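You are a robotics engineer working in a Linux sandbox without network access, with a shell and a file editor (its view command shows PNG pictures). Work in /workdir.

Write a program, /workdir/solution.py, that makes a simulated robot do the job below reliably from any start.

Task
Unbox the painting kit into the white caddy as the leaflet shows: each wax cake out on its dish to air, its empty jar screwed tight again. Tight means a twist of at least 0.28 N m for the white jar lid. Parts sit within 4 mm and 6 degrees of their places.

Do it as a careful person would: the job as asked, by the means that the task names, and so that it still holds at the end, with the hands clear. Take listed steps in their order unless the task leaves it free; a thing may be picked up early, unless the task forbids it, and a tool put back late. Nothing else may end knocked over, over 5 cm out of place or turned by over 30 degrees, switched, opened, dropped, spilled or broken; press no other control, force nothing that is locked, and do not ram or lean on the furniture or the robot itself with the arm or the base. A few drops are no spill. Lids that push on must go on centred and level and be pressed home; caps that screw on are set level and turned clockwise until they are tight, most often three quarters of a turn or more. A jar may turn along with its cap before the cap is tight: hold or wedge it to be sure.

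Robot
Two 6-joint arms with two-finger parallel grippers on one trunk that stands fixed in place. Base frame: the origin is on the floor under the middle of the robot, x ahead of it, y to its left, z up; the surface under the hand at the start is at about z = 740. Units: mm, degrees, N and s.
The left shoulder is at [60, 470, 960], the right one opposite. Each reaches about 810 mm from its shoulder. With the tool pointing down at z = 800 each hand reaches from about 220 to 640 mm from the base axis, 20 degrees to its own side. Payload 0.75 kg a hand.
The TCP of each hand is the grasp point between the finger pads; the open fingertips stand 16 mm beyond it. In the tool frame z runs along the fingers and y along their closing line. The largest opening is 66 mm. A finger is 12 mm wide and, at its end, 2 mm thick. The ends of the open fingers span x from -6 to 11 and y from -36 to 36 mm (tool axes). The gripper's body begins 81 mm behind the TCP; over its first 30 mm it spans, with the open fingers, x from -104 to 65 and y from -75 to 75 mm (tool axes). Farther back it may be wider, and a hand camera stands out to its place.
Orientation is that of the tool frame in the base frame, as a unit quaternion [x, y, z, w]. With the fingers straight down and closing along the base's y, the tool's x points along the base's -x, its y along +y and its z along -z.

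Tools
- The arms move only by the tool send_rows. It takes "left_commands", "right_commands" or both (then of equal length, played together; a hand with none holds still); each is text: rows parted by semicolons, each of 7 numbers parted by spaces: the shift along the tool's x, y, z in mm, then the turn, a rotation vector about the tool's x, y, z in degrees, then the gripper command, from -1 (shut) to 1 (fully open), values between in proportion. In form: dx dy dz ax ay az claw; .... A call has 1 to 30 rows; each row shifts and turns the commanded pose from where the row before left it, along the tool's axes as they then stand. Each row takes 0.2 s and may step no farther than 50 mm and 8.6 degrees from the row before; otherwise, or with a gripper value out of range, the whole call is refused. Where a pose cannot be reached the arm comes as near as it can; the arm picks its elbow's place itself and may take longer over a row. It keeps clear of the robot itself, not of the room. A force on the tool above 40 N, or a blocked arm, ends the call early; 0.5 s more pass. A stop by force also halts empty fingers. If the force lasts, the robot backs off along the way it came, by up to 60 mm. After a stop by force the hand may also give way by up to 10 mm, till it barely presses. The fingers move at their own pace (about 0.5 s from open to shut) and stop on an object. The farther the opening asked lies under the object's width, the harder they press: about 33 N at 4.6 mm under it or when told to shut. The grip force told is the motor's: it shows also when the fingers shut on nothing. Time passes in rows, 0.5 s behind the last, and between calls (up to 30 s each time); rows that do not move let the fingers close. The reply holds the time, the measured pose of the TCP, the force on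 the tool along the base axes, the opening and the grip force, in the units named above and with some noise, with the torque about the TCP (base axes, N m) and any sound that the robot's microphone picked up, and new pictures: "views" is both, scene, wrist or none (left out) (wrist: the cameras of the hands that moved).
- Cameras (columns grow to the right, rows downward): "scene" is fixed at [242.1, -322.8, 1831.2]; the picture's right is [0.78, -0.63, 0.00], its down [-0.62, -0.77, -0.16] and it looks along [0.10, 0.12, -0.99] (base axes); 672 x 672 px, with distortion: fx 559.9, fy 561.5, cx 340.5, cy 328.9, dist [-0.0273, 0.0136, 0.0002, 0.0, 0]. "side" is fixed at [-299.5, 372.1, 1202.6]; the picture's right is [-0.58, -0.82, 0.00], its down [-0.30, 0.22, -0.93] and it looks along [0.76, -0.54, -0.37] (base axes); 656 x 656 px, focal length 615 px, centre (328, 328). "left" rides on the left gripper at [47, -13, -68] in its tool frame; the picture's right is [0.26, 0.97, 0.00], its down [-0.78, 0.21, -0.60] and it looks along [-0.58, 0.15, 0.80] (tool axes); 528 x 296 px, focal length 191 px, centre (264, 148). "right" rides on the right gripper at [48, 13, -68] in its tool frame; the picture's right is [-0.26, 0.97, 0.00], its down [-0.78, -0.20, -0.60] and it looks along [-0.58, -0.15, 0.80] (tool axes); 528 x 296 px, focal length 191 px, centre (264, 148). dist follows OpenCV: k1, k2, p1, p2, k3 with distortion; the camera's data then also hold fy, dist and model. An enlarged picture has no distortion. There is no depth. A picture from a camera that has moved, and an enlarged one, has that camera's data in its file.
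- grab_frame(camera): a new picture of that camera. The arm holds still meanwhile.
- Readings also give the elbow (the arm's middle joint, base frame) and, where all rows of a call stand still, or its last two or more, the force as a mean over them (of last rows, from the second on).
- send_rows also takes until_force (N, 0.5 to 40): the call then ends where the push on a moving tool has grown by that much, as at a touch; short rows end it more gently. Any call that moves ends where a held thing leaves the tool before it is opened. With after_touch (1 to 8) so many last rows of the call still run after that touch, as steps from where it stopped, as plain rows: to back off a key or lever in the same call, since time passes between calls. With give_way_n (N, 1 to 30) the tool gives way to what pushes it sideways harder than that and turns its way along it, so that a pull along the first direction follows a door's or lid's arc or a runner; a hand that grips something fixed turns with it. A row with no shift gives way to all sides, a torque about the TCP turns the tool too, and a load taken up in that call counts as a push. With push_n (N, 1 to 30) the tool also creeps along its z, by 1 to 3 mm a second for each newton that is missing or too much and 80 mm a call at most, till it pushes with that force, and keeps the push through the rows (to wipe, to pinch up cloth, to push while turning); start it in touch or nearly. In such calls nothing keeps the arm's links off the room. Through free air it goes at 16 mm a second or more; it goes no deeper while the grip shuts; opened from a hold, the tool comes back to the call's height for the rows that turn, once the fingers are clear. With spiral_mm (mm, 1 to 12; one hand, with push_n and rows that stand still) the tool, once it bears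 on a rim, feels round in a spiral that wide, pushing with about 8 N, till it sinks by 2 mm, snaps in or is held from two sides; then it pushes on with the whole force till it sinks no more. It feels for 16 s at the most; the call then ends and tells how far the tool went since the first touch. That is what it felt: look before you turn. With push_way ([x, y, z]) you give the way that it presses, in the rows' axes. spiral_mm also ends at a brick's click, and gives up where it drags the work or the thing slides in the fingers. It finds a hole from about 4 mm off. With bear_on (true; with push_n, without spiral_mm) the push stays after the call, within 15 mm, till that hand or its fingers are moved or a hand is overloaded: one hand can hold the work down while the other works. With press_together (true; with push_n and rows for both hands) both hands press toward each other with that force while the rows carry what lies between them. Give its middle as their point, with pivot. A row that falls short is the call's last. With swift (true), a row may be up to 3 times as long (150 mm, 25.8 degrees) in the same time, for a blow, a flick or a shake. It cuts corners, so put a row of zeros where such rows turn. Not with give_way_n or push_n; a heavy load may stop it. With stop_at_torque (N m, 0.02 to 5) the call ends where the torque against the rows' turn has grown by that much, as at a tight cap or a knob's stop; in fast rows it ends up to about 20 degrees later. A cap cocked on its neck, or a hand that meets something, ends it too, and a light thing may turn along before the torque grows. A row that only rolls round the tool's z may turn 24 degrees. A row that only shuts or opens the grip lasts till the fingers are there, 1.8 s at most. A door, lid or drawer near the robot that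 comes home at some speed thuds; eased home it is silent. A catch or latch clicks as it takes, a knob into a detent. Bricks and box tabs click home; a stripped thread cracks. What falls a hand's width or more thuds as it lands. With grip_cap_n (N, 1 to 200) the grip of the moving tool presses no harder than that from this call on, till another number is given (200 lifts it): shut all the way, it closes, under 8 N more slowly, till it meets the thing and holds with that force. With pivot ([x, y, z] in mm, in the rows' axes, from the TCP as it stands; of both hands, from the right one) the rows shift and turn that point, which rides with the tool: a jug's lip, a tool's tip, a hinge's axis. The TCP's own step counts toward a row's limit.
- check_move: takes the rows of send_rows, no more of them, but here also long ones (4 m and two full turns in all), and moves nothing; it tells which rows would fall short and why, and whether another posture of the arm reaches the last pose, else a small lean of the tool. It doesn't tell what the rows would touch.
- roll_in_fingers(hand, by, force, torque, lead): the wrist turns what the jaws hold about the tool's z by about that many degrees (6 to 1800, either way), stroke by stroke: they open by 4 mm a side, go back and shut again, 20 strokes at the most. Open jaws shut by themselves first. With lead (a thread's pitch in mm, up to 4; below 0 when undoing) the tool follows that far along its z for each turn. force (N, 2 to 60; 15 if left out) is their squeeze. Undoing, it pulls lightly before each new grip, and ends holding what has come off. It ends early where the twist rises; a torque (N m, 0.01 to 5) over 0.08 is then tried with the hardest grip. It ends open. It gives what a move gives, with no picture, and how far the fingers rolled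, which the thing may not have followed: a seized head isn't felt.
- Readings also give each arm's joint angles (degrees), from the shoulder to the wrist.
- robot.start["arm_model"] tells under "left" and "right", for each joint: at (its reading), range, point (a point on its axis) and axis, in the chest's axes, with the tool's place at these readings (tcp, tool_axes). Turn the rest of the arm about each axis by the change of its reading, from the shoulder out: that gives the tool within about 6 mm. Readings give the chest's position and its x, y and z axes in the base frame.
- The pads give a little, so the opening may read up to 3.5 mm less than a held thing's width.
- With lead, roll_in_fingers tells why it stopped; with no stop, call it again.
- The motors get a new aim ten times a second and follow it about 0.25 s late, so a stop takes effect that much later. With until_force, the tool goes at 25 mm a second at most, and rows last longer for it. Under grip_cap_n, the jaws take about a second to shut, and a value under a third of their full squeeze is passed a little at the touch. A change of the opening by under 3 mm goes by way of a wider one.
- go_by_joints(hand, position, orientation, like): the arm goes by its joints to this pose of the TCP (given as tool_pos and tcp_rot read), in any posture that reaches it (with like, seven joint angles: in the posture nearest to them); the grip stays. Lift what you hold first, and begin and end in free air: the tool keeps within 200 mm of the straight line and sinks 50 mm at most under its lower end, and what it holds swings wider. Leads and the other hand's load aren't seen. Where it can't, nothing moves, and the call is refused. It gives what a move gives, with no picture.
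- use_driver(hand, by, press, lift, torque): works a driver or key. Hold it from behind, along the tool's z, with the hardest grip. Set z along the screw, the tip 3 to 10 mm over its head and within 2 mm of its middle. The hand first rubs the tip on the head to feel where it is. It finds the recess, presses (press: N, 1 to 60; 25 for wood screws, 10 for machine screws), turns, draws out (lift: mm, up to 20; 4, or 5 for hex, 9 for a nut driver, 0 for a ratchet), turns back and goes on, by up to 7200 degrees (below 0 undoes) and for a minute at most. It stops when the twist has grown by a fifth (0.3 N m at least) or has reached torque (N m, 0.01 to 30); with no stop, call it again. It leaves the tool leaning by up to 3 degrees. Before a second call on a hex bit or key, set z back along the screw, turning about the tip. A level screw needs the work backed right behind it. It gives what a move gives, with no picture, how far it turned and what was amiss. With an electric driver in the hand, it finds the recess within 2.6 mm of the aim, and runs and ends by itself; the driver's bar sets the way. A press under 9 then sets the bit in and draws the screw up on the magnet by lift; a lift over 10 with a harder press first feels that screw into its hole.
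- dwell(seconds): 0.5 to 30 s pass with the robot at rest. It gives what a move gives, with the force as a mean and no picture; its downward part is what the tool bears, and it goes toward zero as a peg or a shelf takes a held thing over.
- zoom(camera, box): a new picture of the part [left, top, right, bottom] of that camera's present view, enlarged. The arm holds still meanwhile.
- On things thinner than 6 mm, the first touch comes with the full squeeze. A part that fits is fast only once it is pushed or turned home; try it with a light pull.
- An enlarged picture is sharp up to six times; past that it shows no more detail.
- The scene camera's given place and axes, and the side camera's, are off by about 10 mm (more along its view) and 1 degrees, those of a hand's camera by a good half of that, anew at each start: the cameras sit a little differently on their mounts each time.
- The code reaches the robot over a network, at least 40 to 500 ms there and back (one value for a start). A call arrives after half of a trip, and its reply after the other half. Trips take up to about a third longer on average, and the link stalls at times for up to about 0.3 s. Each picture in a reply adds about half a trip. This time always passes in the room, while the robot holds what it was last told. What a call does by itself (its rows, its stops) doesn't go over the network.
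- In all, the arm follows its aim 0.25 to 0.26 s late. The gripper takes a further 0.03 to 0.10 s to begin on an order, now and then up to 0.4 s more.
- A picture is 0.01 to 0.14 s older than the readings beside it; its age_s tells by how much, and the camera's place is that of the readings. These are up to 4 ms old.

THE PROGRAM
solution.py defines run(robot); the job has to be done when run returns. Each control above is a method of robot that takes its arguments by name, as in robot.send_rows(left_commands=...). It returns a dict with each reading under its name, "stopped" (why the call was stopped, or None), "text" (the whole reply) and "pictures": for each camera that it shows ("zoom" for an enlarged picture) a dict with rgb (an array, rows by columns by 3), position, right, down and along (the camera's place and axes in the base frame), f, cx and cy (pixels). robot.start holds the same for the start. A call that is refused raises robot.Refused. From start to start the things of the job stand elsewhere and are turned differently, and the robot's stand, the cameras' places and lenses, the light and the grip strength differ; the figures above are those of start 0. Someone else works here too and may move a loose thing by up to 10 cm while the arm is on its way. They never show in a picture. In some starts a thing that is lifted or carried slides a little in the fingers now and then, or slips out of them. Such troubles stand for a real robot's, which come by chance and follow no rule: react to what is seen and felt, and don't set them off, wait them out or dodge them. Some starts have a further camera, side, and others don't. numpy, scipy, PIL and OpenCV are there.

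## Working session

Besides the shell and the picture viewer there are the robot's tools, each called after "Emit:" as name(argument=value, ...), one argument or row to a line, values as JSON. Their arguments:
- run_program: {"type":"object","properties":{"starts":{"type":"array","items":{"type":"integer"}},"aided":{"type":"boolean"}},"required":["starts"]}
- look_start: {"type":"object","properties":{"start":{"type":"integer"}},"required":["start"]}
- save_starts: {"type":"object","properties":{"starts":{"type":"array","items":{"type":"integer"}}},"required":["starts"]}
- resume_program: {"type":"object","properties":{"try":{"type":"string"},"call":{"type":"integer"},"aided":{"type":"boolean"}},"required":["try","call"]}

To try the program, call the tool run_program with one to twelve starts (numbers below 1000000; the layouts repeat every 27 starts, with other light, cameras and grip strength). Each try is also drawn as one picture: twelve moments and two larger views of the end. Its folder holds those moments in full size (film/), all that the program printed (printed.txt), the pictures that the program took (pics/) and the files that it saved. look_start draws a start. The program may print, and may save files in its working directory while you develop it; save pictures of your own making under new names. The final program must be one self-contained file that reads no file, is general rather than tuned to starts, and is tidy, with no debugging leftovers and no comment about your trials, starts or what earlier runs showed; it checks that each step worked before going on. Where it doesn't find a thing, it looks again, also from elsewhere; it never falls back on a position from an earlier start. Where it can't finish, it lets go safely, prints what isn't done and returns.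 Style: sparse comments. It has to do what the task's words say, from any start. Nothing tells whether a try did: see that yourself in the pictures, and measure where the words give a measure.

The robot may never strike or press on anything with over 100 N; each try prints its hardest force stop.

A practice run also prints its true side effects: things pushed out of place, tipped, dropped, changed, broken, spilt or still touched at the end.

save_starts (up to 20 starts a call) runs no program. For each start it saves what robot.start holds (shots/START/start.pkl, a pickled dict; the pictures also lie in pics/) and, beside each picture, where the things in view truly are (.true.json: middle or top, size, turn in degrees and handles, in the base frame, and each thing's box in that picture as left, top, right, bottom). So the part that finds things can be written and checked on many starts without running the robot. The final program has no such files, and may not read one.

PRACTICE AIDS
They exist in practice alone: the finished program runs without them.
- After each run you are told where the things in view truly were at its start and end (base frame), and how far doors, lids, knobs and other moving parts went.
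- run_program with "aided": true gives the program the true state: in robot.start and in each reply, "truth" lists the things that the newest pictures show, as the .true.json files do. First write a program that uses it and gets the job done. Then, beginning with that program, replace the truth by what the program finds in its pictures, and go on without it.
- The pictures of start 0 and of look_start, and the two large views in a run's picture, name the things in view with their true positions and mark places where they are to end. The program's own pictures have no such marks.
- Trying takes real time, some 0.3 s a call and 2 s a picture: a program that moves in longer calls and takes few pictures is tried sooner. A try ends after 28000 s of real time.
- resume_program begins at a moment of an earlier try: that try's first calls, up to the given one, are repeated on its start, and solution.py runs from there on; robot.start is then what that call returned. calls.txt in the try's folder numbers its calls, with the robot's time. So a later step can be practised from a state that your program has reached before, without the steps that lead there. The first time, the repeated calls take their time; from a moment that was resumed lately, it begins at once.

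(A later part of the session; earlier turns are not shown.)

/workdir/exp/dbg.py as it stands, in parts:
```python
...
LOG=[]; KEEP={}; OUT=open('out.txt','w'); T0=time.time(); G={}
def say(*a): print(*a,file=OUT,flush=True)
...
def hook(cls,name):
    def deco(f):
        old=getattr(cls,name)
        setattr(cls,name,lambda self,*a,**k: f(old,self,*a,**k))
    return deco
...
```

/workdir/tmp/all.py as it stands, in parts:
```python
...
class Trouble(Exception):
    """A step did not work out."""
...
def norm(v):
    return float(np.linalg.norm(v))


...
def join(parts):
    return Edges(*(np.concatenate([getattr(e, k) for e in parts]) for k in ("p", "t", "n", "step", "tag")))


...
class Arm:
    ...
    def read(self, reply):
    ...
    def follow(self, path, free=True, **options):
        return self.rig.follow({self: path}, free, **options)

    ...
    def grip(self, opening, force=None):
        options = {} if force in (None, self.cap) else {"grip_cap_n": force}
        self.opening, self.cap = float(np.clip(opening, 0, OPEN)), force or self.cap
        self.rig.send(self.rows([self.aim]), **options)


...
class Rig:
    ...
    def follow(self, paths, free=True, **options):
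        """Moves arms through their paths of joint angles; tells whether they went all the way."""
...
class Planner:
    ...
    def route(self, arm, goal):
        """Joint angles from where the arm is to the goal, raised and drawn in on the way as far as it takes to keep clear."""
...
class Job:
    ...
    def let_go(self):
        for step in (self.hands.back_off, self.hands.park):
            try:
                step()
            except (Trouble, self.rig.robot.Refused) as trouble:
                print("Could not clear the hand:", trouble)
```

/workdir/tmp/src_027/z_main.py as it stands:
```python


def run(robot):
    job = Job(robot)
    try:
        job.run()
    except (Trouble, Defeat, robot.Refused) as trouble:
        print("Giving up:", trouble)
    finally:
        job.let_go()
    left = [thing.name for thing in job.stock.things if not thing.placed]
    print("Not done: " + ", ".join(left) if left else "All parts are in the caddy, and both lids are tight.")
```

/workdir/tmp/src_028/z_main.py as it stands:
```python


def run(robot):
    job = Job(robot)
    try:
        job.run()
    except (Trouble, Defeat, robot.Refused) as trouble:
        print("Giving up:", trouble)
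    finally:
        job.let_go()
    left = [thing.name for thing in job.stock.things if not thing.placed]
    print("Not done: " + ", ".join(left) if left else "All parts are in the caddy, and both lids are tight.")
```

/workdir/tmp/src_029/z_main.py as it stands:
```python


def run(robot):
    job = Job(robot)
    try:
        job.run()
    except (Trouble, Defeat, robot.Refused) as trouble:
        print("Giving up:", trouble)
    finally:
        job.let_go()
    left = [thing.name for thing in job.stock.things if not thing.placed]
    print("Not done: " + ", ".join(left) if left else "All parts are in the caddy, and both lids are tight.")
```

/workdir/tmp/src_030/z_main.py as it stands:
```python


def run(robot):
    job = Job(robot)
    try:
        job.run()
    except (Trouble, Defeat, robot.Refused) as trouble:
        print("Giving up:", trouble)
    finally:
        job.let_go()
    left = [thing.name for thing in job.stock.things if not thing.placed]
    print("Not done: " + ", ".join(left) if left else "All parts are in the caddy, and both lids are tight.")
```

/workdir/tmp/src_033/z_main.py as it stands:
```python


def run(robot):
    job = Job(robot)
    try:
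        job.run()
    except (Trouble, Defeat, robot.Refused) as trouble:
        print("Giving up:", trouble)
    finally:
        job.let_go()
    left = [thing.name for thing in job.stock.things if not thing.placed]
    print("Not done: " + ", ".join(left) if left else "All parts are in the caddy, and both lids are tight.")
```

```bash
cd /workdir; python3 - <<'EOF'
import glob,re
import numpy as np
# slides seen by check_hold
for d in sorted(glob.glob('runs/02[6-9]_*')+glob.glob('runs/03[345]_*')):
    try: L=open(d+'/out.txt').read().split('\n')
    except: continue
    cur=None; out=[]
    for l in L:
        if l.startswith('TRANSFER'): cur=' '.join(l.split()[6:8])
        m=re.match(r'  hold q (\S+) shown (\S+) d \[(.*?)\]',l)
        if m:
            v=np.array(m.group(3).split(),float)
            if np.linalg.norm(v[:3])>2 or np.linalg.norm(v[3:])>3: out.append('%s(%.0f,%.0f°)'%(cur,np.linalg.norm(v[:3]),np.linalg.norm(v[3:])))
    if out: print(d[5:],*out)
EOF
```

```text
026_start34 blue wax(3,0°) pink pen(5,1°) pink pen(0,3°) pink pen(1,6°)
026_start35 pink pen(2,1°)
026_start42 pink wax(1,3°) jar left(0,4°) tweezers right(2,0°)
026_start43 pink wax(3,0°) blue wax(5,0°) lilac tray(5,0°) blue tube(2,0°) tweezers right(3,0°)
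027_start33 pink wax(5,0°) jar left(2,0°) lilac tray(5,0°) blue tube(2,0°)
027_start40 blue wax(2,0°) jar left(2,0°)
027_start46 blue wax(5,12°) blue wax(5,3°)
027_start47 blue tube(7,0°)
027_start49 blue wax(2,0°) blue wax(0,4°) blue wax(5,0°)
027_start51 blue wax(2,0°)
028_start33 blue wax(2,0°) lilac tray(3,0°)
028_start42 jar left(1,5°) pink pen(1,5°) tweezers right(2,0°)
028_start53 lilac tray(5,0°) blue tube(2,0°)
029_start56 pink pen(5,1°)
029_start57 lilac tray(6,0°)
029_start58 tweezers right(0,6°) tweezers right(1,3°)
029_start59 lilac tray(6,0°)
029_start65 lilac tray(4,0°) lilac tray(2,3°) pink pen(3,1°)
029_start79 tweezers right(9,1°) tweezers right(3,0°) tweezers right(1,6°)
033_start79 jar right(2,0°)
033_start81 pink wax(5,0°) lilac tray(11,3°) lilac tray(7,0°) lilac tray(3,0°)
033_start85 lilac tray(3,0°) blue tube(3,0°)
033_start87 jar right(1,5°)
033_start88 lilac tray(3,0°) lilac tray(4,0°) blue tube(3,0°) blue pen(2,0°)
033_start93 pink wax(3,0°) lilac tray(3,1°)
034_start111 lilac tray(6,0°) blue tube(4,0°) tweezers right(8,0°)
034_start118 tweezers right(4,1°)
034_start123 pink wax(0,10°) blue tube(3,0°)
034_start124 pink wax(1,5°) jar right(5,0°)
034_start130 blue wax(2,0°) blue tube(2,0°)
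034_start132 pink wax(2,0°)
035_start140 pink wax(2,0°)
035_start143 pink tube(3,0°)
035_start146 jar left(0,4°)
035_start149 lilac tray(6,1°)
035_start151 pink wax(0,5°)
035_start154 blue wax(0,5°)
```

```bash
cd /workdir; grep -h "^   !" runs/0[23]*/out.txt | sed 's/^   ! [0-9]* //; s/[0-9.]\+/N/g' | cut -c1-150 | sort | uniq -c | sort -rn | head -30; grep -l "left the\|slipp\|thud" runs/0[23]*/out.txt | tr '\n' ' '
```

```text
    245 send_rows ['hardest press of base, trunk or arm so far: N N']
     95 send_rows ['stops so far: N']
     41 send_rows ['stopped in row N (right hand): the torque grew by the amount asked; the commanded pose is now the measured one']
     14 send_rows ['the right forearm leant on something, up to N N']
     11 send_rows ['the right tool went since the first touch: [-N, -N, -N]', 'stopped in row N (right hand): it sank and bears again, or is held from two sid
      8 send_rows ["stopped in row N (right hand): the force on the tool changed by as much as was asked; the commanded pose now lies on the row's line, as fa
      7 go_by_joints ['stops so far: N']
      6 send_rows ['stopped in row N (left hand): the torque grew by the amount asked; the commanded pose is now the measured one']
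      6 go_by_joints ['hardest press of base, trunk or arm so far: N N']
      5 send_rows ['the right tool went since the first touch: [-N, -N, -N]']
      5 send_rows ["right hand out of reach, approached as far as the arm can: row N (row N: the arm can't take that pose from this posture; short by N mm and
      4 send_rows ['the right tool went since the first touch: [-N, N, N]', 'stopped in row N (right hand): it sank and bears again, or is held from two sides
      3 send_rows ['the right tool went since the first touch: [N, N, -N]', 'stopped in row N (right hand): it sank and bears again, or is held from two sides
      3 send_rows ['the right tool went since the first touch: [-N, N, -N]', 'stopped in row N (right hand): it sank and bears again, or is held from two side
      3 send_rows ['the right forearm leant on something, up to N N', 'stops so far: N']
      3 send_rows ['stopped in row N (left hand): the held thing left the tool; the commanded pose is now the measured one']
      3 send_rows ['heard: thud']
      2 send_rows ['the right upper arm leant on something, up to N N', 'hardest press of base, trunk or arm so far: N N']
      2 send_rows ['the right tool went since the first touch: [N, N, N]', 'stopped in row N (right hand): it sank and bears again, or is held from two sides;
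      2 send_rows ['the right tool went since the first touch: [N, N, -N]']
      2 send_rows ['the right tool went since the first touch: [N, -N, N]']
      2 send_rows ['the right tool went since the first touch: [-N, N, N]']
      2 send_rows ['the right forearm leant on something, up to N N', 'stops so far: N', 'stopped in row N (right hand): the arm was blocked; the commanded po
      2 send_rows ['the right forearm leant on something, up to N N', 'stops so far: N', 'stopped in row N (right hand): the arm was blocked (forearm on somet
      2 send_rows ['stopped in row N (right hand): the held thing left the tool; the commanded pose is now the measured one']
      2 send_rows ['stopped in row N (right hand): the force on the tool passed its limit at N N (the readings are from after the stop); the commanded pose is
      2 send_rows ['stopped in row N (left hand): the force on the tool passed its limit at N N (the readings are from after the stop); the commanded pose is 
      1 send_rows ['the right tool went since the first touch: [N, -N, -N]']
      1 send_rows ['the right tool went since the first touch: [-N, -N, N]']
      1 send_rows ['the left tool went since the first touch: [-N, N, N]']
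runs/020_start29/out.txt runs/027_start49/out.txt runs/027_start51/out.txt runs/029_start56/out.txt runs/030_start29/out.txt runs/030_start57/out.txt runs/030_start60/out.txt 
```

```bash
cd /workdir; grep -H "held thing left\|thud" runs/0[23]*/out.txt | cut -c1-140; cat exp/e14.py; sed -n 1,60p src/f_overhead.py
```

```text
runs/020_start29/out.txt:   ! 75 send_rows ['heard: thud']
runs/020_start29/out.txt:   ! 79 send_rows ['heard: thud']
runs/027_start51/out.txt:   ! 86 send_rows ['stopped in row 6 (left hand): the held thing left the tool; the commanded pose is now the measu
runs/029_start56/out.txt:   ! 212 send_rows ['heard: thud']
runs/030_start29/out.txt:   ! 117 send_rows ['stopped in row 5 (right hand): the held thing left the tool; the commanded pose is now the mea
runs/030_start57/out.txt:   ! 116 send_rows ['stopped in row 9 (left hand): the held thing left the tool; the commanded pose is now the meas
runs/030_start57/out.txt:   ! 290 send_rows ['stopped in row 30 (left hand): the held thing left the tool; the commanded pose is now the mea
runs/030_start60/out.txt:   ! 131 send_rows ['stopped in row 30 (right hand): the held thing left the tool; the commanded pose is now the me
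@hook(Inventory,'shows_caddy')
def _(old,self,view,share):
    e=self.rig.site.edges(view,['caddy'],4); w,s=match_edges(view,e,1.5)[2:] if len(e) else (np.zeros(0),)*2
    say('  caddy',(w>0.3).sum(),s.sum(),share); return old(self,view,share)
SP={'n':0}
_ease=Arm.ease_in
def ease(self,target,point,depth,play):
    if isinstance(self.load,Tube) and depth>20 and self.load.colour=='blue' and SP['n']==0:
        SP['n']=1
        r=_ease(self,target.shifted(vec(2.5,2.5,0)),point,depth,play)
        if not r:
            t=self.rig.time; self.feel_in(-Z,4); say('  FELT',self.rig.time-t,self.miss(target,point),self.force)
        else: return r
    return _ease(self,target,point,depth,play)
Arm.ease_in=ease
@guarded
def run(robot):
    job=Job(robot); job.begin()
    for t in job.stock.things[6:]: job.put_away(t)
    job.survey(); say('END',job.rig.time,len(LOG),[t.name for t in job.stock.things[6:] if not t.placed])


# ---------------------------------------------------------------- the camera over the table

FIELD = vec(330, 580)


class Overhead:
    def __init__(self, rig):
        self.rig, self.gain = rig, 1.0
        self.to_work = Pose()

    def picture(self, box=None):
        if box is None:
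            view = View(self.rig.call("grab_frame", camera="scene")["pictures"]["scene"], self.gain)
        else:
            view = View(self.rig.call("zoom", camera="scene", box=[int(b) for b in box])["pictures"]["zoom"], self.gain)
        view.pose = self.to_work * view.told
        return view

    def close_up(self, point, reach):
        whole = self.picture()
        size = 2 * reach * whole.scale(point)
        corner = np.clip(whole.project(point) - size / 2, 0, whole.size - size)
        return self.picture(np.r_[corner, corner + size])

    def locate(self):
        """Finds the work frame; tells whether that worked."""
        view = self.picture()
        view.pose = find_layout(view)[0].inv() * view.told
        fit = self.rig.site.fit_camera(view, vec(25, 25, 25, 1.5, 1.5, 1.5), (6, 5, 4, 3, 2, 2))
        if fit is None or fit.share < 0.5:
            return False
        view.pose = view.pose.nudged(fit.x)
        self.to_work = view.pose * view.told.inv()
        self.gain = self.rig.site.colour_gain([view])
        return True

    def base_frame(self):
        """The base frame's pose in the work frame, as far as this camera's data tell it."""
        told = View(self.rig.robot.start["pictures"]["scene"]).told.p
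        turn = about_z(heading(self.to_work.R[:, 0]))
        return Pose((self.to_work(told) - turn @ told) * (1, 1, 0), turn)

    def mosaic(self, low=(-215, -470), high=(215, 470), tile=400.0, density=1.8):
        """One view straight down from the camera's place, sharp between the corners low and high."""
        whole = self.picture()
        grid = np.mgrid[low[0]:high[0]:20j, low[1]:high[1]:40j, DECK:DECK + 1].reshape(3, -1).T
        uv = whole.project(grid)
        uv = uv[whole.inside(uv)]
        first, span = uv.min(0) - 4, np.ptp(uv, axis=0) + 8
        counts = np.ceil(span / (tile * whole.scale(grid.mean(0))))
        size = (span / counts).max() + 8
        tiles = []
        for cell in np.unique((uv - first) // (span / counts), axis=0):
            corner = np.clip(first + (cell + 0.5) * span / counts - size / 2, 0, whole.size - size)
            tiles.append(self.picture(np.r_[corner, corner + size]))
        return stitch(whole, tiles, density)

    def refine(self, view):
```

```bash
cd /workdir; cat > exp/e16.py <<'EOF'
DROP={}
@hook(Handler,'travel')
def _(old,self,arm,q):
    t=arm.load
    if t is not None and q is not None and t in DROP:
        share=DROP.pop(t); path=self.planner.route(arm,q); k=max(1,int(share*len(path)))
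        if all(abs(p[4])>9 for p in path):
            arm.follow(path[:k]); say('DROPPING',len(LOG),t.name,round(share,2),(arm.pose*arm.hold).p)
            arm.grip(arm.width+12); arm.grip(0); raise Trouble('the arm was stopped (test)')
    return old(self,arm,q)
@guarded
def run(robot):
    job=Job(robot); rng=np.random.default_rng(int(abs(robot.start['left_tool_pos'][0])*10))
    for t in job.stock.things:
        if isinstance(t,Jar): t.tight=True
    for k in rng.choice(11,4,replace=False): DROP[job.stock.things[k]]=rng.choice([0.1,0.25,0.5,0.75])
    try: job.run()
    except (Trouble,Defeat,robot.Refused) as e: say('GAVE UP',e)
    job.let_go()
    say('END',job.rig.time,len(LOG),[t.name for t in job.stock.things if not t.placed]); print([t.name for t in job.stock.things if not t.placed])
EOF
./build.sh src/z_main.py exp/dbg.py exp/e16.py
```

```text
(no output)
```

Emit:
run_program(
  starts=[155,156,158,161,162,168],
  aided=true,
)

```text
start 155: the program ran to its end; ended at 1039 s after 528 calls; force stops 0; side effects: none; picture: runs/036_start155/film.png
truly, at the start (base frame, mm): wax jar middle [279.0, -20.0, 763.0], turned -38.0 degrees; pink wax cake middle [315.0, 275.0, 758.0], turned -90.0 degrees; lilac sorting tray middle [366.0, 171.0, 761.0], turned -94.0 degrees; pink placing pen middle [377.0, -282.0, 778.0], turned 90.0 degrees; pink drill tube middle [441.0, -500.0, 767.0], turned -138.0 degrees; wax jar middle [278.0, -113.0, 763.0], turned 75.0 degrees; blue wax cake middle [315.0, 179.0, 758.0], turned -90.0 degrees; lilac sorting tray middle [498.0, 196.0, 761.0], turned 95.0 degrees; blue placing pen middle [377.0, -392.0, 778.0], turned 90.0 degrees; blue drill tube middle [586.0, -266.0, 753.0], turned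 -85.0 degrees; guarded tweezers middle [377.0, -337.0, 774.0], turned 90.0 degrees; white jar lid middle [279.0, -20.0, 774.0], turned -38.0 degrees; white jar lid middle [278.0, -113.0, 774.0], turned 75.0 degrees; white desk caddy middle [420.0, -55.0, 775.0], turned -90.0 degrees; unboxing project board middle [395.0, -55.0, 744.0], turned -90.0 degrees; purple kit carton middle [395.0, 227.0, 759.0], turned -90.0 degrees
truly, at the end (base frame, mm): wax jar middle [358.0, 51.0, 771.0], turned 102.0 degrees; pink wax cake middle [359.0, -19.0, 766.0], turned -43.0 degrees; lilac sorting tray middle [418.0, 8.0, 768.0], turned 90.0 degrees; pink placing pen middle [484.0, -3.0, 817.0], turned 46.0 degrees; pink drill tube middle [485.0, 50.0, 803.0], turned 87.0 degrees; wax jar middle [359.0, -160.0, 771.0], turned -104.0 degrees; blue wax cake middle [360.0, -90.0, 766.0], turned 43.0 degrees; lilac sorting tray middle [420.0, -116.0, 768.0], turned 90.0 degrees; blue placing pen middle [485.0, -107.0, 817.0], turned -139.0 degrees; blue drill tube middle [486.0, -160.0, 803.0], turned 74.0 degrees; guarded tweezers middle [484.0, -56.0, 817.0], turned -90.0 degrees; white jar lid middle [358.0, 51.0, 782.0], turned 102.0 degrees; white jar lid middle [359.0, -160.0, 782.0], turned -104.0 degrees; purple kit carton middle [395.0, 227.0, 759.0], turned -90.0 degrees; upturned carton top middle [392.0, -341.0, 763.0], turned -90.0 degrees; unboxing project board middle [395.0, -55.0, 744.0], turned -90.0 degrees
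[]

start 156: the program ran to its end; ended at 834 s after 500 calls; force stops 0; side effects: none; picture: runs/036_start156/film.png
truly, at the start (base frame, mm): wax jar middle [280.0, 253.0, 767.0], turned -148.0 degrees; pink wax cake middle [314.0, 275.0, 758.0], turned -90.0 degrees; lilac sorting tray middle [373.0, 265.0, 761.0], turned 179.0 degrees; pink placing pen middle [377.0, -282.0, 778.0], turned 90.0 degrees; pink drill tube middle [531.0, -480.0, 767.0], turned 159.0 degrees; wax jar middle [364.0, 358.0, 759.0], turned -20.0 degrees; blue wax cake middle [315.0, 179.0, 758.0], turned -90.0 degrees; lilac sorting tray middle [460.0, 287.0, 761.0], turned -92.0 degrees; blue placing pen middle [377.0, -392.0, 778.0], turned 90.0 degrees; blue drill tube middle [287.0, -359.0, 780.0], turned -170.0 degrees; guarded tweezers middle [377.0, -337.0, 774.0], turned 90.0 degrees; white jar lid middle [280.0, 253.0, 778.0], turned -148.0 degrees; white jar lid middle [364.0, 362.0, 770.0], turned -20.0 degrees; purple kit carton middle [395.0, 227.0, 759.0], turned -90.0 degrees; white desk caddy middle [420.0, -55.0, 775.0], turned -90.0 degrees; unboxing project board middle [395.0, -55.0, 744.0], turned -90.0 degrees
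truly, at the end (base frame, mm): pink wax cake middle [361.0, -19.0, 766.0], turned -170.0 degrees; lilac sorting tray middle [419.0, 7.0, 768.0], turned 90.0 degrees; pink placing pen middle [485.0, -2.0, 817.0], turned -100.0 degrees; pink drill tube middle [486.0, 50.0, 803.0], turned -38.0 degrees; wax jar middle [359.0, -160.0, 771.0], turned 168.0 degrees; blue wax cake middle [360.0, -92.0, 766.0], turned 142.0 degrees; lilac sorting tray middle [419.0, -116.0, 768.0], turned 90.0 degrees; blue placing pen middle [485.0, -107.0, 817.0], turned -129.0 degrees; blue drill tube middle [486.0, -159.0, 803.0], turned 42.0 degrees; guarded tweezers middle [485.0, -55.0, 817.0], turned -90.0 degrees; white jar lid middle [359.0, 50.0, 782.0], turned -6.0 degrees; white jar lid middle [359.0, -160.0, 782.0], turned 168.0 degrees; purple kit carton middle [395.0, 227.0, 759.0], turned -90.0 degrees; upturned carton top middle [395.0, -339.0, 763.0], turned -90.0 degrees; unboxing project board middle [395.0, -55.0, 744.0], turned -90.0 degrees
[]

start 158: the program ran to its end; ended at 2992 s after 1414 calls; force stops 22, the hardest at 55 N; side effects: none; picture: runs/036_start158/film.png
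truly, at the start (base frame, mm): wax jar middle [331.0, 366.0, 754.0], turned -128.0 degrees; pink wax cake middle [365.0, 275.0, 758.0], turned -90.0 degrees; lilac sorting tray middle [440.0, 256.0, 761.0], turned 77.0 degrees; pink placing pen middle [427.0, -283.0, 778.0], turned 90.0 degrees; pink drill tube middle [593.0, -143.0, 776.0], turned -19.0 degrees; wax jar middle [324.0, 43.0, 763.0], turned 84.0 degrees; blue wax cake middle [365.0, 179.0, 758.0], turned -90.0 degrees; lilac sorting tray middle [547.0, 250.0, 761.0], turned -100.0 degrees; blue placing pen middle [427.0, -393.0, 778.0], turned 90.0 degrees; blue drill tube middle [501.0, -487.0, 767.0], turned -54.0 degrees; guarded tweezers middle [427.0, -337.0, 774.0], turned 90.0 degrees; white jar lid middle [331.0, 366.0, 765.0], turned -128.0 degrees; white jar lid middle [324.0, 43.0, 774.0], turned 84.0 degrees; upturned carton top middle [445.0, -337.0, 763.0], turned -90.0 degrees; white desk caddy middle [470.0, -55.0, 775.0], turned -90.0 degrees; unboxing project board middle [445.0, -55.0, 744.0], turned -90.0 degrees
truly, at the end (base frame, mm): wax jar middle [494.0, -76.0, 780.0], turned 17.0 degrees; pink wax cake middle [421.0, -12.0, 766.0], turned -54.0 degrees; lilac sorting tray middle [482.0, 16.0, 768.0], turned -89.0 degrees; pink placing pen middle [547.0, 8.0, 817.0], turned -101.0 degrees; pink drill tube middle [636.0, 39.0, 757.0], turned 142.0 degrees; wax jar middle [420.0, 59.0, 771.0], turned -128.0 degrees; blue wax cake middle [422.0, -82.0, 766.0], turned 56.0 degrees; lilac sorting tray middle [462.0, -101.0, 788.0], turned -85.0 degrees; blue placing pen middle [549.0, -95.0, 817.0], turned 174.0 degrees; blue drill tube middle [552.0, -147.0, 803.0],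 turned 148.0 degrees; guarded tweezers middle [548.0, -42.0, 817.0], turned -88.0 degrees; white jar lid middle [496.0, -87.0, 782.0], turned 17.0 degrees; white jar lid middle [420.0, 59.0, 782.0], turned -128.0 degrees
['jar', 'lilac tray', 'pink tube']

start 161: the program ran to its end; ended at 1456 s after 722 calls; force stops 0; side effects: none; picture: runs/036_start161/film.png
truly, at the start (base frame, mm): wax jar middle [335.0, -17.0, 763.0], turned 66.0 degrees; pink wax cake middle [365.0, 225.0, 758.0], turned -90.0 degrees; lilac sorting tray middle [450.0, 177.0, 761.0], turned -90.0 degrees; pink placing pen middle [427.0, -333.0, 778.0], turned 90.0 degrees; pink drill tube middle [457.0, -524.0, 767.0], turned -108.0 degrees; wax jar middle [378.0, 163.0, 767.0], turned 78.0 degrees; blue wax cake middle [361.0, 126.0, 758.0], turned -103.0 degrees; lilac sorting tray middle [530.0, 177.0, 761.0], turned -90.0 degrees; blue placing pen middle [427.0, -443.0, 778.0], turned 90.0 degrees; blue drill tube middle [339.0, -317.0, 780.0], turned -160.0 degrees; guarded tweezers middle [427.0, -387.0, 774.0], turned 90.0 degrees; white jar lid middle [335.0, -17.0, 774.0], turned 66.0 degrees; white jar lid middle [378.0, 163.0, 778.0], turned 78.0 degrees; purple kit carton middle [445.0, 177.0, 759.0], turned -90.0 degrees; unboxing project board middle [445.0, -105.0, 744.0], turned -90.0 degrees; white desk caddy middle [470.0, -105.0, 775.0], turned -90.0 degrees
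truly, at the end (base frame, mm): wax jar middle [410.0, -211.0, 771.0], turned -115.0 degrees; pink wax cake middle [411.0, -71.0, 766.0], turned 44.0 degrees; lilac sorting tray middle [470.0, -44.0, 768.0], turned 90.0 degrees; pink placing pen middle [536.0, -54.0, 817.0], turned -107.0 degrees; pink drill tube middle [469.0, -676.0, 753.0], turned -93.0 degrees; wax jar middle [410.0, 3.0, 783.0], turned 162.0 degrees; blue wax cake middle [409.0, -142.0, 766.0], turned -2.0 degrees; lilac sorting tray middle [470.0, -168.0, 768.0], turned -90.0 degrees; blue placing pen middle [536.0, -158.0, 817.0], turned -1.0 degrees; blue drill tube middle [536.0, -212.0, 803.0], turned 86.0 degrees; guarded tweezers middle [536.0, -107.0, 817.0], turned -90.0 degrees; white jar lid middle [410.0, -211.0, 782.0], turned -115.0 degrees; white jar lid middle [411.0, 9.0, 774.0], turned 162.0 degrees
['pink tube']

start 162: the program ran to its end; ended at 756 s after 502 calls; force stops 0; side effects: none; picture: runs/036_start162/film.png
truly, at the start (base frame, mm): wax jar middle [391.0, 209.0, 767.0], turned -45.0 degrees; pink wax cake middle [365.0, 175.0, 758.0], turned -90.0 degrees; lilac sorting tray middle [423.0, 80.0, 761.0], turned -116.0 degrees; pink placing pen middle [427.0, -382.0, 778.0], turned 90.0 degrees; pink drill tube middle [551.0, -584.0, 767.0], turned 128.0 degrees; wax jar middle [339.0, 264.0, 754.0], turned -142.0 degrees; blue wax cake middle [365.0, 79.0, 758.0], turned -90.0 degrees; lilac sorting tray middle [521.0, 135.0, 761.0], turned -79.0 degrees; blue placing pen middle [427.0, -492.0, 778.0], turned 90.0 degrees; blue drill tube middle [478.0, -346.0, 780.0], turned 7.0 degrees; guarded tweezers middle [427.0,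 -437.0, 774.0], turned 90.0 degrees; white jar lid middle [391.0, 209.0, 778.0], turned -45.0 degrees; white jar lid middle [339.0, 264.0, 765.0], turned -142.0 degrees; purple kit carton middle [445.0, 127.0, 759.0], turned -90.0 degrees; white desk caddy middle [470.0, -155.0, 775.0], turned -90.0 degrees; unboxing project board middle [445.0, -155.0, 744.0], turned -90.0 degrees
truly, at the end (base frame, mm): wax jar middle [410.0, -51.0, 771.0], turned 99.0 degrees; pink wax cake middle [410.0, -119.0, 766.0], turned 143.0 degrees; lilac sorting tray middle [468.0, -94.0, 768.0], turned 90.0 degrees; pink placing pen middle [535.0, -103.0, 817.0], turned -123.0 degrees; pink drill tube middle [534.0, -50.0, 803.0], turned -60.0 degrees; wax jar middle [409.0, -260.0, 771.0], turned -117.0 degrees; blue wax cake middle [410.0, -192.0, 766.0], turned -5.0 degrees; lilac sorting tray middle [469.0, -217.0, 768.0], turned -90.0 degrees; blue placing pen middle [535.0, -207.0, 817.0], turned -128.0 degrees; blue drill tube middle [535.0, -260.0, 803.0], turned -3.0 degrees; guarded tweezers middle [536.0, -154.0, 817.0], turned -91.0 degrees; white jar lid middle [410.0, -51.0, 782.0], turned 99.0 degrees; white jar lid middle [409.0, -260.0, 782.0], turned -117.0 degrees
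[]

start 168: the program ran to its end; ended at 932 s after 586 calls; force stops 0; side effects: none; picture: runs/036_start168/film.png
truly, at the start (base frame, mm): wax jar middle [359.0, 73.0, 763.0], turned -63.0 degrees; pink wax cake middle [415.0, 275.0, 758.0], turned -90.0 degrees; lilac sorting tray middle [492.0, 177.0, 761.0], turned -97.0 degrees; pink placing pen middle [477.0, -282.0, 778.0], turned 90.0 degrees; pink drill tube middle [388.0, -307.0, 780.0], turned 90.0 degrees; wax jar middle [533.0, 268.0, 767.0], turned 37.0 degrees; blue wax cake middle [415.0, 179.0, 758.0], turned -90.0 degrees; lilac sorting tray middle [585.0, 185.0, 761.0], turned -178.0 degrees; blue placing pen middle [477.0, -392.0, 778.0], turned 90.0 degrees; blue drill tube middle [686.0, -368.0, 767.0], turned 170.0 degrees; guarded tweezers middle [477.0, -337.0, 774.0], turned 90.0 degrees; white jar lid middle [359.0, 73.0, 774.0], turned -63.0 degrees; white jar lid middle [533.0, 268.0, 778.0], turned 37.0 degrees; purple kit carton middle [495.0, 227.0, 759.0], turned -90.0 degrees; upturned carton top middle [495.0, -337.0, 763.0], turned -90.0 degrees; unboxing project board middle [495.0, -55.0, 744.0], turned -90.0 degrees
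truly, at the end (base frame, mm): wax jar middle [460.0, 49.0, 771.0], turned -55.0 degrees; pink wax cake middle [460.0, -18.0, 766.0], turned 121.0 degrees; lilac sorting tray middle [518.0, 8.0, 768.0], turned -90.0 degrees; pink placing pen middle [585.0, -3.0, 817.0], turned -95.0 degrees; pink drill tube middle [584.0, 50.0, 803.0], turned -60.0 degrees; wax jar middle [459.0, -159.0, 771.0], turned -153.0 degrees; blue wax cake middle [459.0, -91.0, 766.0], turned -70.0 degrees; lilac sorting tray middle [518.0, -117.0, 768.0], turned 90.0 degrees; blue placing pen middle [585.0, -106.0, 817.0], turned -122.0 degrees; blue drill tube middle [584.0, -160.0, 803.0], turned -159.0 degrees; guarded tweezers middle [584.0, -55.0, 817.0], turned -90.0 degrees; white jar lid middle [460.0, 49.0, 782.0], turned -55.0 degrees; white jar lid middle [459.0, -159.0, 782.0], turned -153.0 degrees
[]
```

```bash
cd /workdir; for s in 158 161; do echo == $s; grep -h "^DROPPING\|^TROUBLE\|^TRANSFER\|stopped in\|leant" runs/036_start$s/out.txt | sed 's/ q \[.*//; s/; the commanded.*//; s/ t [0-9.]* real [0-9]*//; s/(the readings.*//; s/send_rows//; s/.stops so far: [0-9]*., //' | cut -c1-130 | head -95; done
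```

```text
== 158
TRANSFER 13 pink wax cake left 12 12 [-104.89  330.18  758.  ] -> [-61.  36. 766.] final 0+1
TRANSFER 42 blue wax cake left 34 34 [-104.96  234.13  758.  ] -> [-61. -36. 766.] final 0+1
TRANSFER 73 jar left 12 12 [-146.01   97.97  764.49] -> [-61.  105.  772.5] final 0+0
TRANSFER 105 jar left 46 46 [-138.79  420.69  755.49] -> [ -61.  -105.   772.5] final 0+2
DROPPING 118 jar 0.75 [   1.7   -32.43 1040.69]
TROUBLE 120 Trouble the arm was stopped (test)
TRANSFER 132 blue pen right 22 10 [ -43.1  -337.68  777.39] -> [-137.   -90.   755.4]  4+0
DROPPING 151 blue pen 0.75 [-115.92 -126.25  805.51]
TROUBLE 153 Trouble the arm was stopped (test)
TRANSFER 165 blue pen right -2 -2 [-115.41 -127.9   755.4 ] -> [-137.   -90.   755.4]  1+0
TROUBLE 167 Replan the blue pen is not where it was thought to be
TRANSFER 167 blue pen right 14 14 [-113.27 -122.07  755.4 ] -> [-137.   -90.   755.4]  2+0
TROUBLE 170 Replan the blue pen is not where it was thought to be
TRANSFER 170 blue pen right 10 10 [-119.26 -129.81  755.42] -> [-137.   -90.   755.4]  0+0
TROUBLE 177 Trouble the blue pen is not to be seen
TRANSFER 189 blue pen right -2 -2 [-115.39 -127.87  755.4 ] -> [-137.   -90.   755.4]  1+0
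TROUBLE 191 Replan the blue pen is not where it was thought to be
TRANSFER 191 blue pen right 14 14 [-113.56 -122.68  755.4 ] -> [-137.   -90.   755.4]  2+0
TROUBLE 197 Trouble the blue pen is not to be seen
TRANSFER 210 blue pen right -2 -2 [-115.39 -127.89  755.4 ] -> [-137.   -90.   755.4]  1+0
TROUBLE 216 Replan the blue pen is not where it was thought to be
TRANSFER 216 blue pen right 14 14 [-112.28 -122.13  755.49] -> [-137.   -90.   755.4]  2+0
TROUBLE 219 Trouble the blue pen has moved
TRANSFER 232 blue pen right 14 10 [-112.73 -129.28  755.4 ] -> [-137.   -90.   755.4]  2+0
TROUBLE 243 Trouble the fingers missed the blue pen
TRANSFER 255 blue pen right 14 14 [-83.62 -85.03 771.4 ] -> [-131.32  -94.6   755.4 ]  0+0
TROUBLE 257 Replan the blue pen is not where it was thought to be
TRANSFER 257 blue pen right 24 30 [-111.09 -126.03  764.  ] -> [-131.32  -94.6   755.4 ]  0+0
TROUBLE 278 Trouble there is no way to take the jar to its place
TROUBLE 294 Trouble there is no way to take the jar to its place
TRANSFER 316 lilac tray left 26 25 [-30.03 310.88 761.69] -> [  1.08  60.54 768.  ] final 0+2
   ! 361  ['the left tool went since the first touch: [-0.6, 1.8, -2.4]', 'stopped in row 1 (left hand): it sank and bears again, 
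TRANSFER 365 lilac tray left 5 15 [ 75.38 304.65 772.81] -> [-134.13   25.37  757.  ]  0+0
TROUBLE 368 Replan the lilac tray is not where it was thought to be
TRANSFER 368 lilac tray left 15 15 [ 77.03 303.5  760.96] -> [-134.13   25.37  757.  ]  2+0
TRANSFER 385 lilac tray right -0 0 [-133.2    26.01  757.58] -> [  3.98 -63.42 768.  ] final 0+0
   ! 402  ['stopped in row 1 (right hand): the force on the tool passed its limit at 40 N 
   ! 408  ['stopped in row 1 (right hand): the force on the tool passed its limit at 42 N 
   ! 414  ['stopped in row 1 (right hand): the force on the tool passed its limit at 48 N 
   ! 419  ['stopped in row 1 (right hand): the force on the tool passed its limit at 40 N 
   ! 425  ['stopped in row 1 (right hand): the force on the tool passed its limit at 45 N 
   ! 430  ['stopped in row 1 (right hand): the force on the tool passed its limit at 49 N 
   ! 434  ['stopped in row 5 (right hand): the force on the tool passed its limit at 40 N 
TROUBLE 436 Trouble the right hand was stopped
TROUBLE 437 Trouble there is no room to set the lilac tray down
TROUBLE 438 Trouble there is no room to set the lilac tray down
TROUBLE 438 Trouble there is no room to set the lilac tray down
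   ! 440  ["stopped in row 12 (right hand): the force on the tool changed by as much as was asked
TRANSFER 457 lilac tray right 10 0 [-154.42  -51.24  769.58] -> [  2.84 -60.17 768.  ] final 0+0
TROUBLE 460 Replan the lilac tray is not where it was thought to be
TRANSFER 460 lilac tray right 10 0 [-152.64  -50.54  767.23] -> [  2.84 -60.17 768.  ] final 0+0
   ! 480  ['stopped in row 1 (right hand): the force on the tool passed its limit at 44 N 
   ! 486  ['stopped in row 1 (right hand): the force on the tool passed its limit at 42 N 
   ! 493  ['stopped in row 1 (right hand): the force on the tool passed its limit at 47 N 
   ! 499  ['stopped in row 1 (right hand): the force on the tool passed its limit at 40 N 
   ! 505  ['stopped in row 1 (right hand): the force on the tool passed its limit at 40 N 
   ! 511  ['stopped in row 1 (right hand): the force on the tool passed its limit at 55 N 
   ! 517  ['stopped in row 1 (right hand): the force on the tool passed its limit at 48 N 
   ! 523  ['stopped in row 1 (right hand): the force on the tool passed its limit at 42 N 
TROUBLE 526 Trouble the lilac tray does not go into its place
TRANSFER 546 lilac tray right 0 0 [-140.81   20.1   757.04] -> [  3.13 -58.6  768.  ] final 0+0
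   ! 572  ['stopped in row 1 (right hand): the force on the tool passed its limit at 47 N 
   ! 578  ['stopped in row 1 (right hand): the force on the tool passed its limit at 44 N 
   ! 584  ['stopped in row 1 (right hand): the force on the tool passed its limit at 51 N 
   ! 589  ['stopped in row 1 (right hand): the force on the tool passed its limit at 40 N 
   ! 593  ['stopped in row 5 (right hand): the force on the tool passed its limit at 42 N 
TROUBLE 595 Trouble the right hand was stopped
TROUBLE 596 Trouble there is no room to set the lilac tray down
TROUBLE 597 Trouble there is no room to set the lilac tray down
TROUBLE 597 Trouble there is no room to set the lilac tray down
   ! 599  ["stopped in row 14 (right hand): the force on the tool changed by as much as was asked
TRANSFER 614 lilac tray right 0 0 [-144.4   -44.69  757.04] -> [  3.91 -57.58 768.  ] final 0+0
TROUBLE 623 Replan the lilac tray is not where it was thought to be
TRANSFER 623 lilac tray right 0 0 [-143.68  -41.74  757.39] -> [  3.91 -57.58 768.  ] final 0+0
   ! 641  ['stopped in row 1 (right hand): the force on the tool passed its limit at 44 N 
   ! 647  ['stopped in row 1 (right hand): the force on the tool passed its limit at 40 N 
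   ! 650  ['stopped in row 5 (right hand): the held thing left the tool
TROUBLE 652 Trouble the right hand was stopped
TRANSFER 673 lilac tray right 20 25 [ -9.45 -46.68 782.95] -> [ 13.77 -51.74 768.  ] final 0+0
TROUBLE 676 Replan the lilac tray is not where it was thought to be
TRANSFER 676 lilac tray right 30 25 [ -7.02 -43.79 780.21] -> [ 13.77 -51.74 768.  ] final 1+0
TROUBLE 678 Trouble the lilac tray is not to be seen
TRANSFER 735 pink tube right 40 40 [132.97 -81.26 776.  ] -> [ 75.51 116.88 803.  ] final 1+5
DROPPING 747 pink tube 0.75 [ 95.75  83.55 885.  ]
TROUBLE 749 Trouble the arm was stopped (test)
TROUBLE 764 Trouble there is no way to take the pink tube to its place
TROUBLE 780 Trouble there is no way to take the pink tube to its place
TROUBLE 796 Trouble there is no way to take the pink tube to its place
TROUBLE 812 Trouble there is no way to take the pink tube to its place
TROUBLE 828 Trouble there is no way to take the pink tube to its place
TROUBLE 844 Trouble there is no way to take the pink tube to its place
TROUBLE 860 Trouble there is no way to take the pink tube to its place
TRANSFER 873 blue tube right 12 12 [  31.03 -431.95  766.99] -> [ 80.83 -93.06 803.  ] final 0+0
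TRANSFER 909 pink pen right -31 60 [ -32.83 -221.59  777.39] -> [ 76.86  63.89 817.  ] final 5+1
TRANSFER 939 blue pen right -30 60 [-97.   -89.79 755.4 ] -> [ 79.49 -40.07 817.  ] final 4+1
== 161
TRANSFER 11 pink wax cake left 34 34 [-104.95  330.    758.  ] -> [-61.  36. 766.] final 0+0
TRANSFER 39 blue wax cake right 34 34 [-108.54  231.05  757.99] -> [-61. -36. 766.] final 0+0
TRANSFER 85 jar right 12 12 [-134.67   88.1   764.46] -> [ -61.  -105.   772.5] final 0+0
TRANSFER 108 jar left 12 12 [-91.72 267.4  768.48] -> [-61.  105.  772.5] final 0+0
DROPPING 117 jar 0.5 [-63.96 186.37 834.45]
TROUBLE 119 Trouble the arm was stopped (test)
TRANSFER 129 jar left 12 12 [-34.84 222.76 768.5 ] -> [-61.  105.  772.5] final 0+0
TROUBLE 141 Trouble the fingers missed the jar
TRANSFER 151 jar left 12 12 [-35.02 218.77 768.49] -> [-61.  105.  772.5] final 0+0
TRANSFER 182 lilac tray left 25 25 [-20.38 283.36 761.15] -> [ -1.  62. 768.] final 1+2
TRANSFER 210 lilac tray left 7 0 [ 60.78 279.43 767.28] -> [-137.   90.  757.]  1+1
TROUBLE 212 Replan the lilac tray is not where it was thought to be
TRANSFER 212 lilac tray left 1 0 [ 60.   281.66 761.87] -> [-137.   90.  757.]  0+1
DROPPING 225 lilac tray 0.1 [ 66.68 276.85 818.54]
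TROUBLE 227 Trouble the arm was stopped (test)
TRANSFER 238 lilac tray left 7 0 [ 67.51 274.53 766.73] -> [-137.   90.  757.]  1+1
TROUBLE 241 Replan the lilac tray is not where it was thought to be
TRANSFER 241 lilac tray left 1 0 [ 67.04 276.69 761.61] -> [-137.   90.  757.]  1+1
TRANSFER 260 lilac tray right 0 0 [-136.25   89.95  757.13] -> [ -1. -62. 768.] final 0+0
TRANSFER 297 pink tube right 52 52 [ -12.99 -418.79  766.99] -> [ 65. 105. 803.] final 0+1
DROPPING 308 pink tube 0.1 [   6.49 -415.31  849.16]
TROUBLE 310 Trouble the arm was stopped (test)
TRANSFER 392 blue tube right 0 -0 [-130.96 -211.91  779.99] -> [  65. -105.  803.] final 0+1
   ! 415  ['the right tool went since the first touch: [-2.8, -1.3, -24.1]', 'stopped in row 1 (right hand): it sank and bears aga
TRANSFER 427 pink pen right -31 60 [ -43.41 -227.74  777.4 ] -> [ 64.7   50.89 817.  ] final 5+2
TRANSFER 458 blue pen right -45 45 [ -43.43 -337.9   777.4 ] -> [ 64.01 -53.11 817.  ] final 7+0
TROUBLE 545 Trouble the blue pen does not go into its place
TROUBLE 545 Trouble there is no room to set the blue pen down
TROUBLE 545 Trouble there is no room to set the blue pen down
TROUBLE 545 Trouble there is no room to set the blue pen down
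   ! 547  ["stopped in row 10 (right hand): the force on the tool changed by as much as was asked
TRANSFER 559 blue pen right -16 60 [-103.97  -72.74  764.71] -> [ 65.79 -53.44 817.  ] final 3+1
TRANSFER 597 tweezers right -45 45 [ -43.24 -282.26  773.5 ] -> [ 66.    -1.44 817.  ] final 7+1
```

```bash
cd /workdir; for s in 155 156 162 168; do echo == $s; grep -h "^DROPPING\|^TROUBLE\|stopped in\|leant" runs/036_start$s/out.txt | grep -v "(test)" | sed 's/ q \[.*//; s/; the commanded.*//; s/ t [0-9.]* real [0-9]*//' | cut -c1-110 | head -30; done
```

```text
== 155
DROPPING 27 pink wax cake 0.5 [-41.78 193.99 819.28]
TROUBLE 42 Replan the pink wax cake is not where it was thought to be
DROPPING 139 jar 0.25 [-128.87  -52.13  822.24]
DROPPING 221 lilac tray 0.5 [  8.86 136.55 859.06]
TROUBLE 236 Replan the lilac tray is not where it was thought to be
TROUBLE 256 Trouble the lilac tray has moved
DROPPING 389 pink pen 0.25 [  -4.02 -178.64  872.8 ]
== 156
DROPPING 30 pink wax cake 0.75 [-42.03  88.1  827.09]
DROPPING 71 blue wax cake 0.1 [-97.06 216.69 812.43]
DROPPING 176 lilac tray 0.75 [  2.92  74.91 834.21]
DROPPING 289 pink tube 0.25 [ 151.9  -359.19  830.55]
TROUBLE 308 Replan the pink tube is not where it was thought to be
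== 162
DROPPING 27 pink wax cake 0.1 [-97.31 318.42 826.51]
DROPPING 73 blue wax cake 0.5 [-44.88  94.42 808.29]
TROUBLE 87 Replan the blue wax cake is not where it was thought to be
DROPPING 150 jar 0.1 [-123.71  413.1   800.1 ]
== 168
DROPPING 50 blue wax cake 0.25 [-83.53 197.69 809.48]
DROPPING 209 lilac tray 0.25 [ 53.27 192.02 874.03]
TROUBLE 223 Replan the lilac tray is not where it was thought to be
DROPPING 290 pink tube 0.5 [ -3.51 -45.86 894.5 ]
TROUBLE 390 Trouble the right arm cannot reach that far
```

```bash
cd /workdir; cat > tmp/t66.py <<'EOF'
import glob,re,pickle
import numpy as np
np.set_printoptions(precision=0,suppress=True,linewidth=200)
for d in sorted(glob.glob('runs/02[5-9]_*')+glob.glob('runs/03[345]_*')):
    try: L=open(d+'/out.txt').read().split('\n')
    except: continue
    cur=None; out=[]; seen=set()
    for k,l in enumerate(L):
        m=re.match(r'TRANSFER (\d+) t (\S+) real \d+ (.*?) (left|right) \S+ \S+ \[(.*?)\]',l)
        if m:
            p=np.array(m.group(5).split(),float)
            for x in L[k+1:k+9]:
                if x.startswith('TRANSFER'): break
                s=re.match(r'  seek (.*?) q (\S+).*?\[(.*?)\] tilt \S+ err \[(.*?)\]',x)
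                if s and s.group(1)==m.group(3):
                    t=np.array(s.group(3).split(),float)-np.array(s.group(4).split(),float)
                    if np.linalg.norm((t-p)[:2])>12: out.append('%s@%s %s->%s q%s'%(m.group(3),m.group(1),p[:2],t[:2],s.group(2)))
                    break
    if out: print(d[5:],*out[:3],sep=' | ')
EOF
python3 tmp/t66.py; sed -n '/^TRANSFER 129/,/^TRANSFER 182/p' runs/036_start161/out.txt | grep -v "settle\|  look" | cut -c1-200
```

```text
025_start43 | lilac tray@324 [-136.   -1.]->[-152.   85.] q0.74
026_start42 | blue tube@243 [ 171. -193.]->[ 234. -231.] q0.82 | blue tube@257 [ 222. -220.]->[ 234. -231.] q0.18
028_start51 | lilac tray@198 [-20. 282.]->[-76. 320.] q0.89
028_start53 | lilac tray@182 [ 60. 282.]->[ 45. 326.] q0.83
029_start56 | jar@298 [-101.  235.]->[-61. 105.] q0.87 | jar@311 [-108.  235.]->[-61. 105.] q0.87 | jar@319 [-105.  240.]->[-61. 105.] q0.87
029_start79 | tweezers@478 [ 62. 440.]->[67.  2.] q0.58 | tweezers@490 [203. 449.]->[67.  2.] q0.63 | tweezers@493 [204. 453.]->[67.  2.] q0.60
033_start79 | blue wax cake@39 [-105.  234.]->[-42. 218.] q0.13
034_start124 | jar@449 [-140. -196.]->[ -57. -104.] q0.54 | jar@451 [-136. -208.]->[ -57. -104.] q0.39
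034_start125 | blue wax cake@36 [-105.  234.]->[-68. 279.] q0.97
035_start146 | lilac tray@210 [-141.   29.]->[-132.   59.] q0.72
TRANSFER 129 t 249.0 real 477 jar left 12 12 [-34.84 222.76 768.5 ] -> [-61.  105.  772.5] final 0+0 q [  47.   38.   88.  -12.   45. -137.] [ 52.  50.  64.   5.  56. 146.]
  seek jar q 0.62 shown 1.00 tint 1.00 [-35.49 222.82 768.48] tilt 0.0 err [ -0.49  -2.18 -13.02] true tilt 139 yaw 170.0 
  grip 140 (0, 30) 47.9 F [-2.6  3.   3.2]
  grip 141 (55,) 54.9 F [ 0.9 -0.8  0.5]
TROUBLE 141 Trouble the fingers missed the jar
  grip 142 (64.9,) 64.7 F [-0.5  0.6  1.2]
SURVEY 151 t 304.6 C [ 470. -105.    0.] []
     pink wax cake [-60.45  35.49 765.94] tilt 0.0 err [ 0.55  0.49 -0.06] true tilt 0 yaw 44.0 placed 
     blue wax cake [-61.75 -36.1  765.98] tilt 0.0 err [ 0.25 -0.1  -0.02] true tilt 0 yaw -1.0 placed 
     jar [ -60.54 -104.47  772.45] tilt 0.1 err [ 0.45  0.53 -0.05] true tilt 0 yaw -115.0 placed 
     jar [-35.02 218.77 768.49] tilt 0.0 err [ -0.02  -2.23 -11.01] true tilt 151 yaw 167.0  
     lilac tray [-19.87 282.93 761.11] tilt 0.6 err [ 0.13 -0.07  0.11] true tilt 0 yaw -90.0  
     lilac tray [ 60.78 279.43 767.28] tilt 7.3 err [ 0.78 -2.57  6.28] true tilt 0 yaw -90.0  
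     pink tube [ -12.99 -418.79  766.99] tilt 0.0 err [ 0.01  0.21 -0.01] true tilt 0 yaw -108.0  
     blue tube [-130.96 -211.91  779.99] tilt 0.0 err [ 0.04  0.09 -0.01] true tilt 0 yaw -160.0  
     pink pen [ -43.41 -227.74  777.4 ] tilt 90.0 err [-0.41  0.26 -0.6 ] true tilt 90 yaw 90.0  
     blue pen [ -43.43 -337.9   777.4 ] tilt 90.0 err [-0.43  0.1  -0.6 ] true tilt 90 yaw 90.0  
     tweezers [ -43.24 -282.26  773.5 ] tilt 90.0 err [-0.24 -0.26 -0.5 ] true tilt 90 yaw 90.0  
TRANSFER 151 t 304.6 real 565 jar left 12 12 [-35.02 218.77 768.49] -> [-61.  105.  772.5] final 0+0 q [ 41.  38.  88.   8.  44. 138.] [ 52.  50.  64.   5.  56. 146.]
  seek jar q 0.74 shown 1.00 tint 1.00 [-35.83 219.27 768.45] tilt 0.0 err [ -0.83  -1.73 -11.05] true tilt 151 yaw 167.0 
  grip 160 (0, 30) 41.7 F [-2.3  2.4  0.2]
  hold q 0.68 shown 0.74 d [ 0.76  0.01  0.26  0.   -0.03 -0.  ] w 41.7 [-60.81 103.92 803.18] tilt 0.3 err [  1.19  -1.07 -12.32] true tilt 150 yaw 162.0
  hold q 0.70 shown 0.74 d [0.2  0.03 0.04 0.02 0.01 0.  ] w 41.7 [-60.34 103.85 790.04] tilt 0.3 err [  1.66  -1.15 -12.46] true tilt 151 yaw 162.0
  ease True (7.7, 0.7, 1.232) (0.7 -1.2 17.4 F0) (0.3 0.1 10.1 F2) (-1.5 -0.9 7.9 F2) (-1.0 1.5 5.1 F1) (0.3 -0.4 2.3 F2) (1.4 1.0 -0.3 F4)
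  grip 171 (55,) 55.7 F [0.2 1.8 1.8]
  seek jar q 0.76 shown 1.00 tint 1.00 [-61.72 106.01 772.4 ] tilt 0.0 err [ -0.72  -0.99 -13.1 ] true tilt 151 yaw 162.0 
  => placed [1.24 0.1  0.03]
SURVEY 182 t 370.4 C [ 470. -105.    0.] []
     pink wax cake [-60.45  35.49 765.94] tilt 0.0 err [ 0.55  0.49 -0.06] true tilt 0 yaw 44.0 placed 
     blue wax cake [-61.75 -36.1  765.98] tilt 0.0 err [ 0.25 -0.1  -0.02] true tilt 0 yaw -1.0 placed 
     jar [ -60.54 -104.47  772.45] tilt 0.1 err [ 0.45  0.53 -0.05] true tilt 0 yaw -115.0 placed 
     jar [-61.72 106.01 772.4 ] tilt 0.0 err [ -0.72  -0.99 -13.1 ] true tilt 151 yaw 162.0 placed 
     lilac tray [-20.38 283.36 761.15] tilt 0.7 err [-0.38  0.36  0.15] true tilt 0 yaw -91.0  
     lilac tray [ 60.78 279.43 767.28] tilt 7.3 err [ 0.78 -2.57  6.28] true tilt 0 yaw -90.0  
     pink tube [ -12.99 -418.79  766.99] tilt 0.0 err [ 0.01  0.21 -0.01] true tilt 0 yaw -108.0  
     blue tube [-130.96 -211.91  779.99] tilt 0.0 err [ 0.04  0.09 -0.01] true tilt 0 yaw -160.0  
     pink pen [ -43.41 -227.74  777.4 ] tilt 90.0 err [-0.41  0.26 -0.6 ] true tilt 90 yaw 90.0  
     blue pen [ -43.43 -337.9   777.4 ] tilt 90.0 err [-0.43  0.1  -0.6 ] true tilt 90 yaw 90.0  
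     tweezers [ -43.24 -282.26  773.5 ] tilt 90.0 err [-0.24 -0.26 -0.5 ] true tilt 90 yaw 90.0  
TRANSFER 182 t 370.4 real 653 lilac tray left 25 25 [-20.38 283.36 761.15] -> [ -1.  62. 768.] final 1+2 q [ 44.  58.  54. -20.  86. -46.] [ 48.  59.  51.  19.  53. 125.]
```

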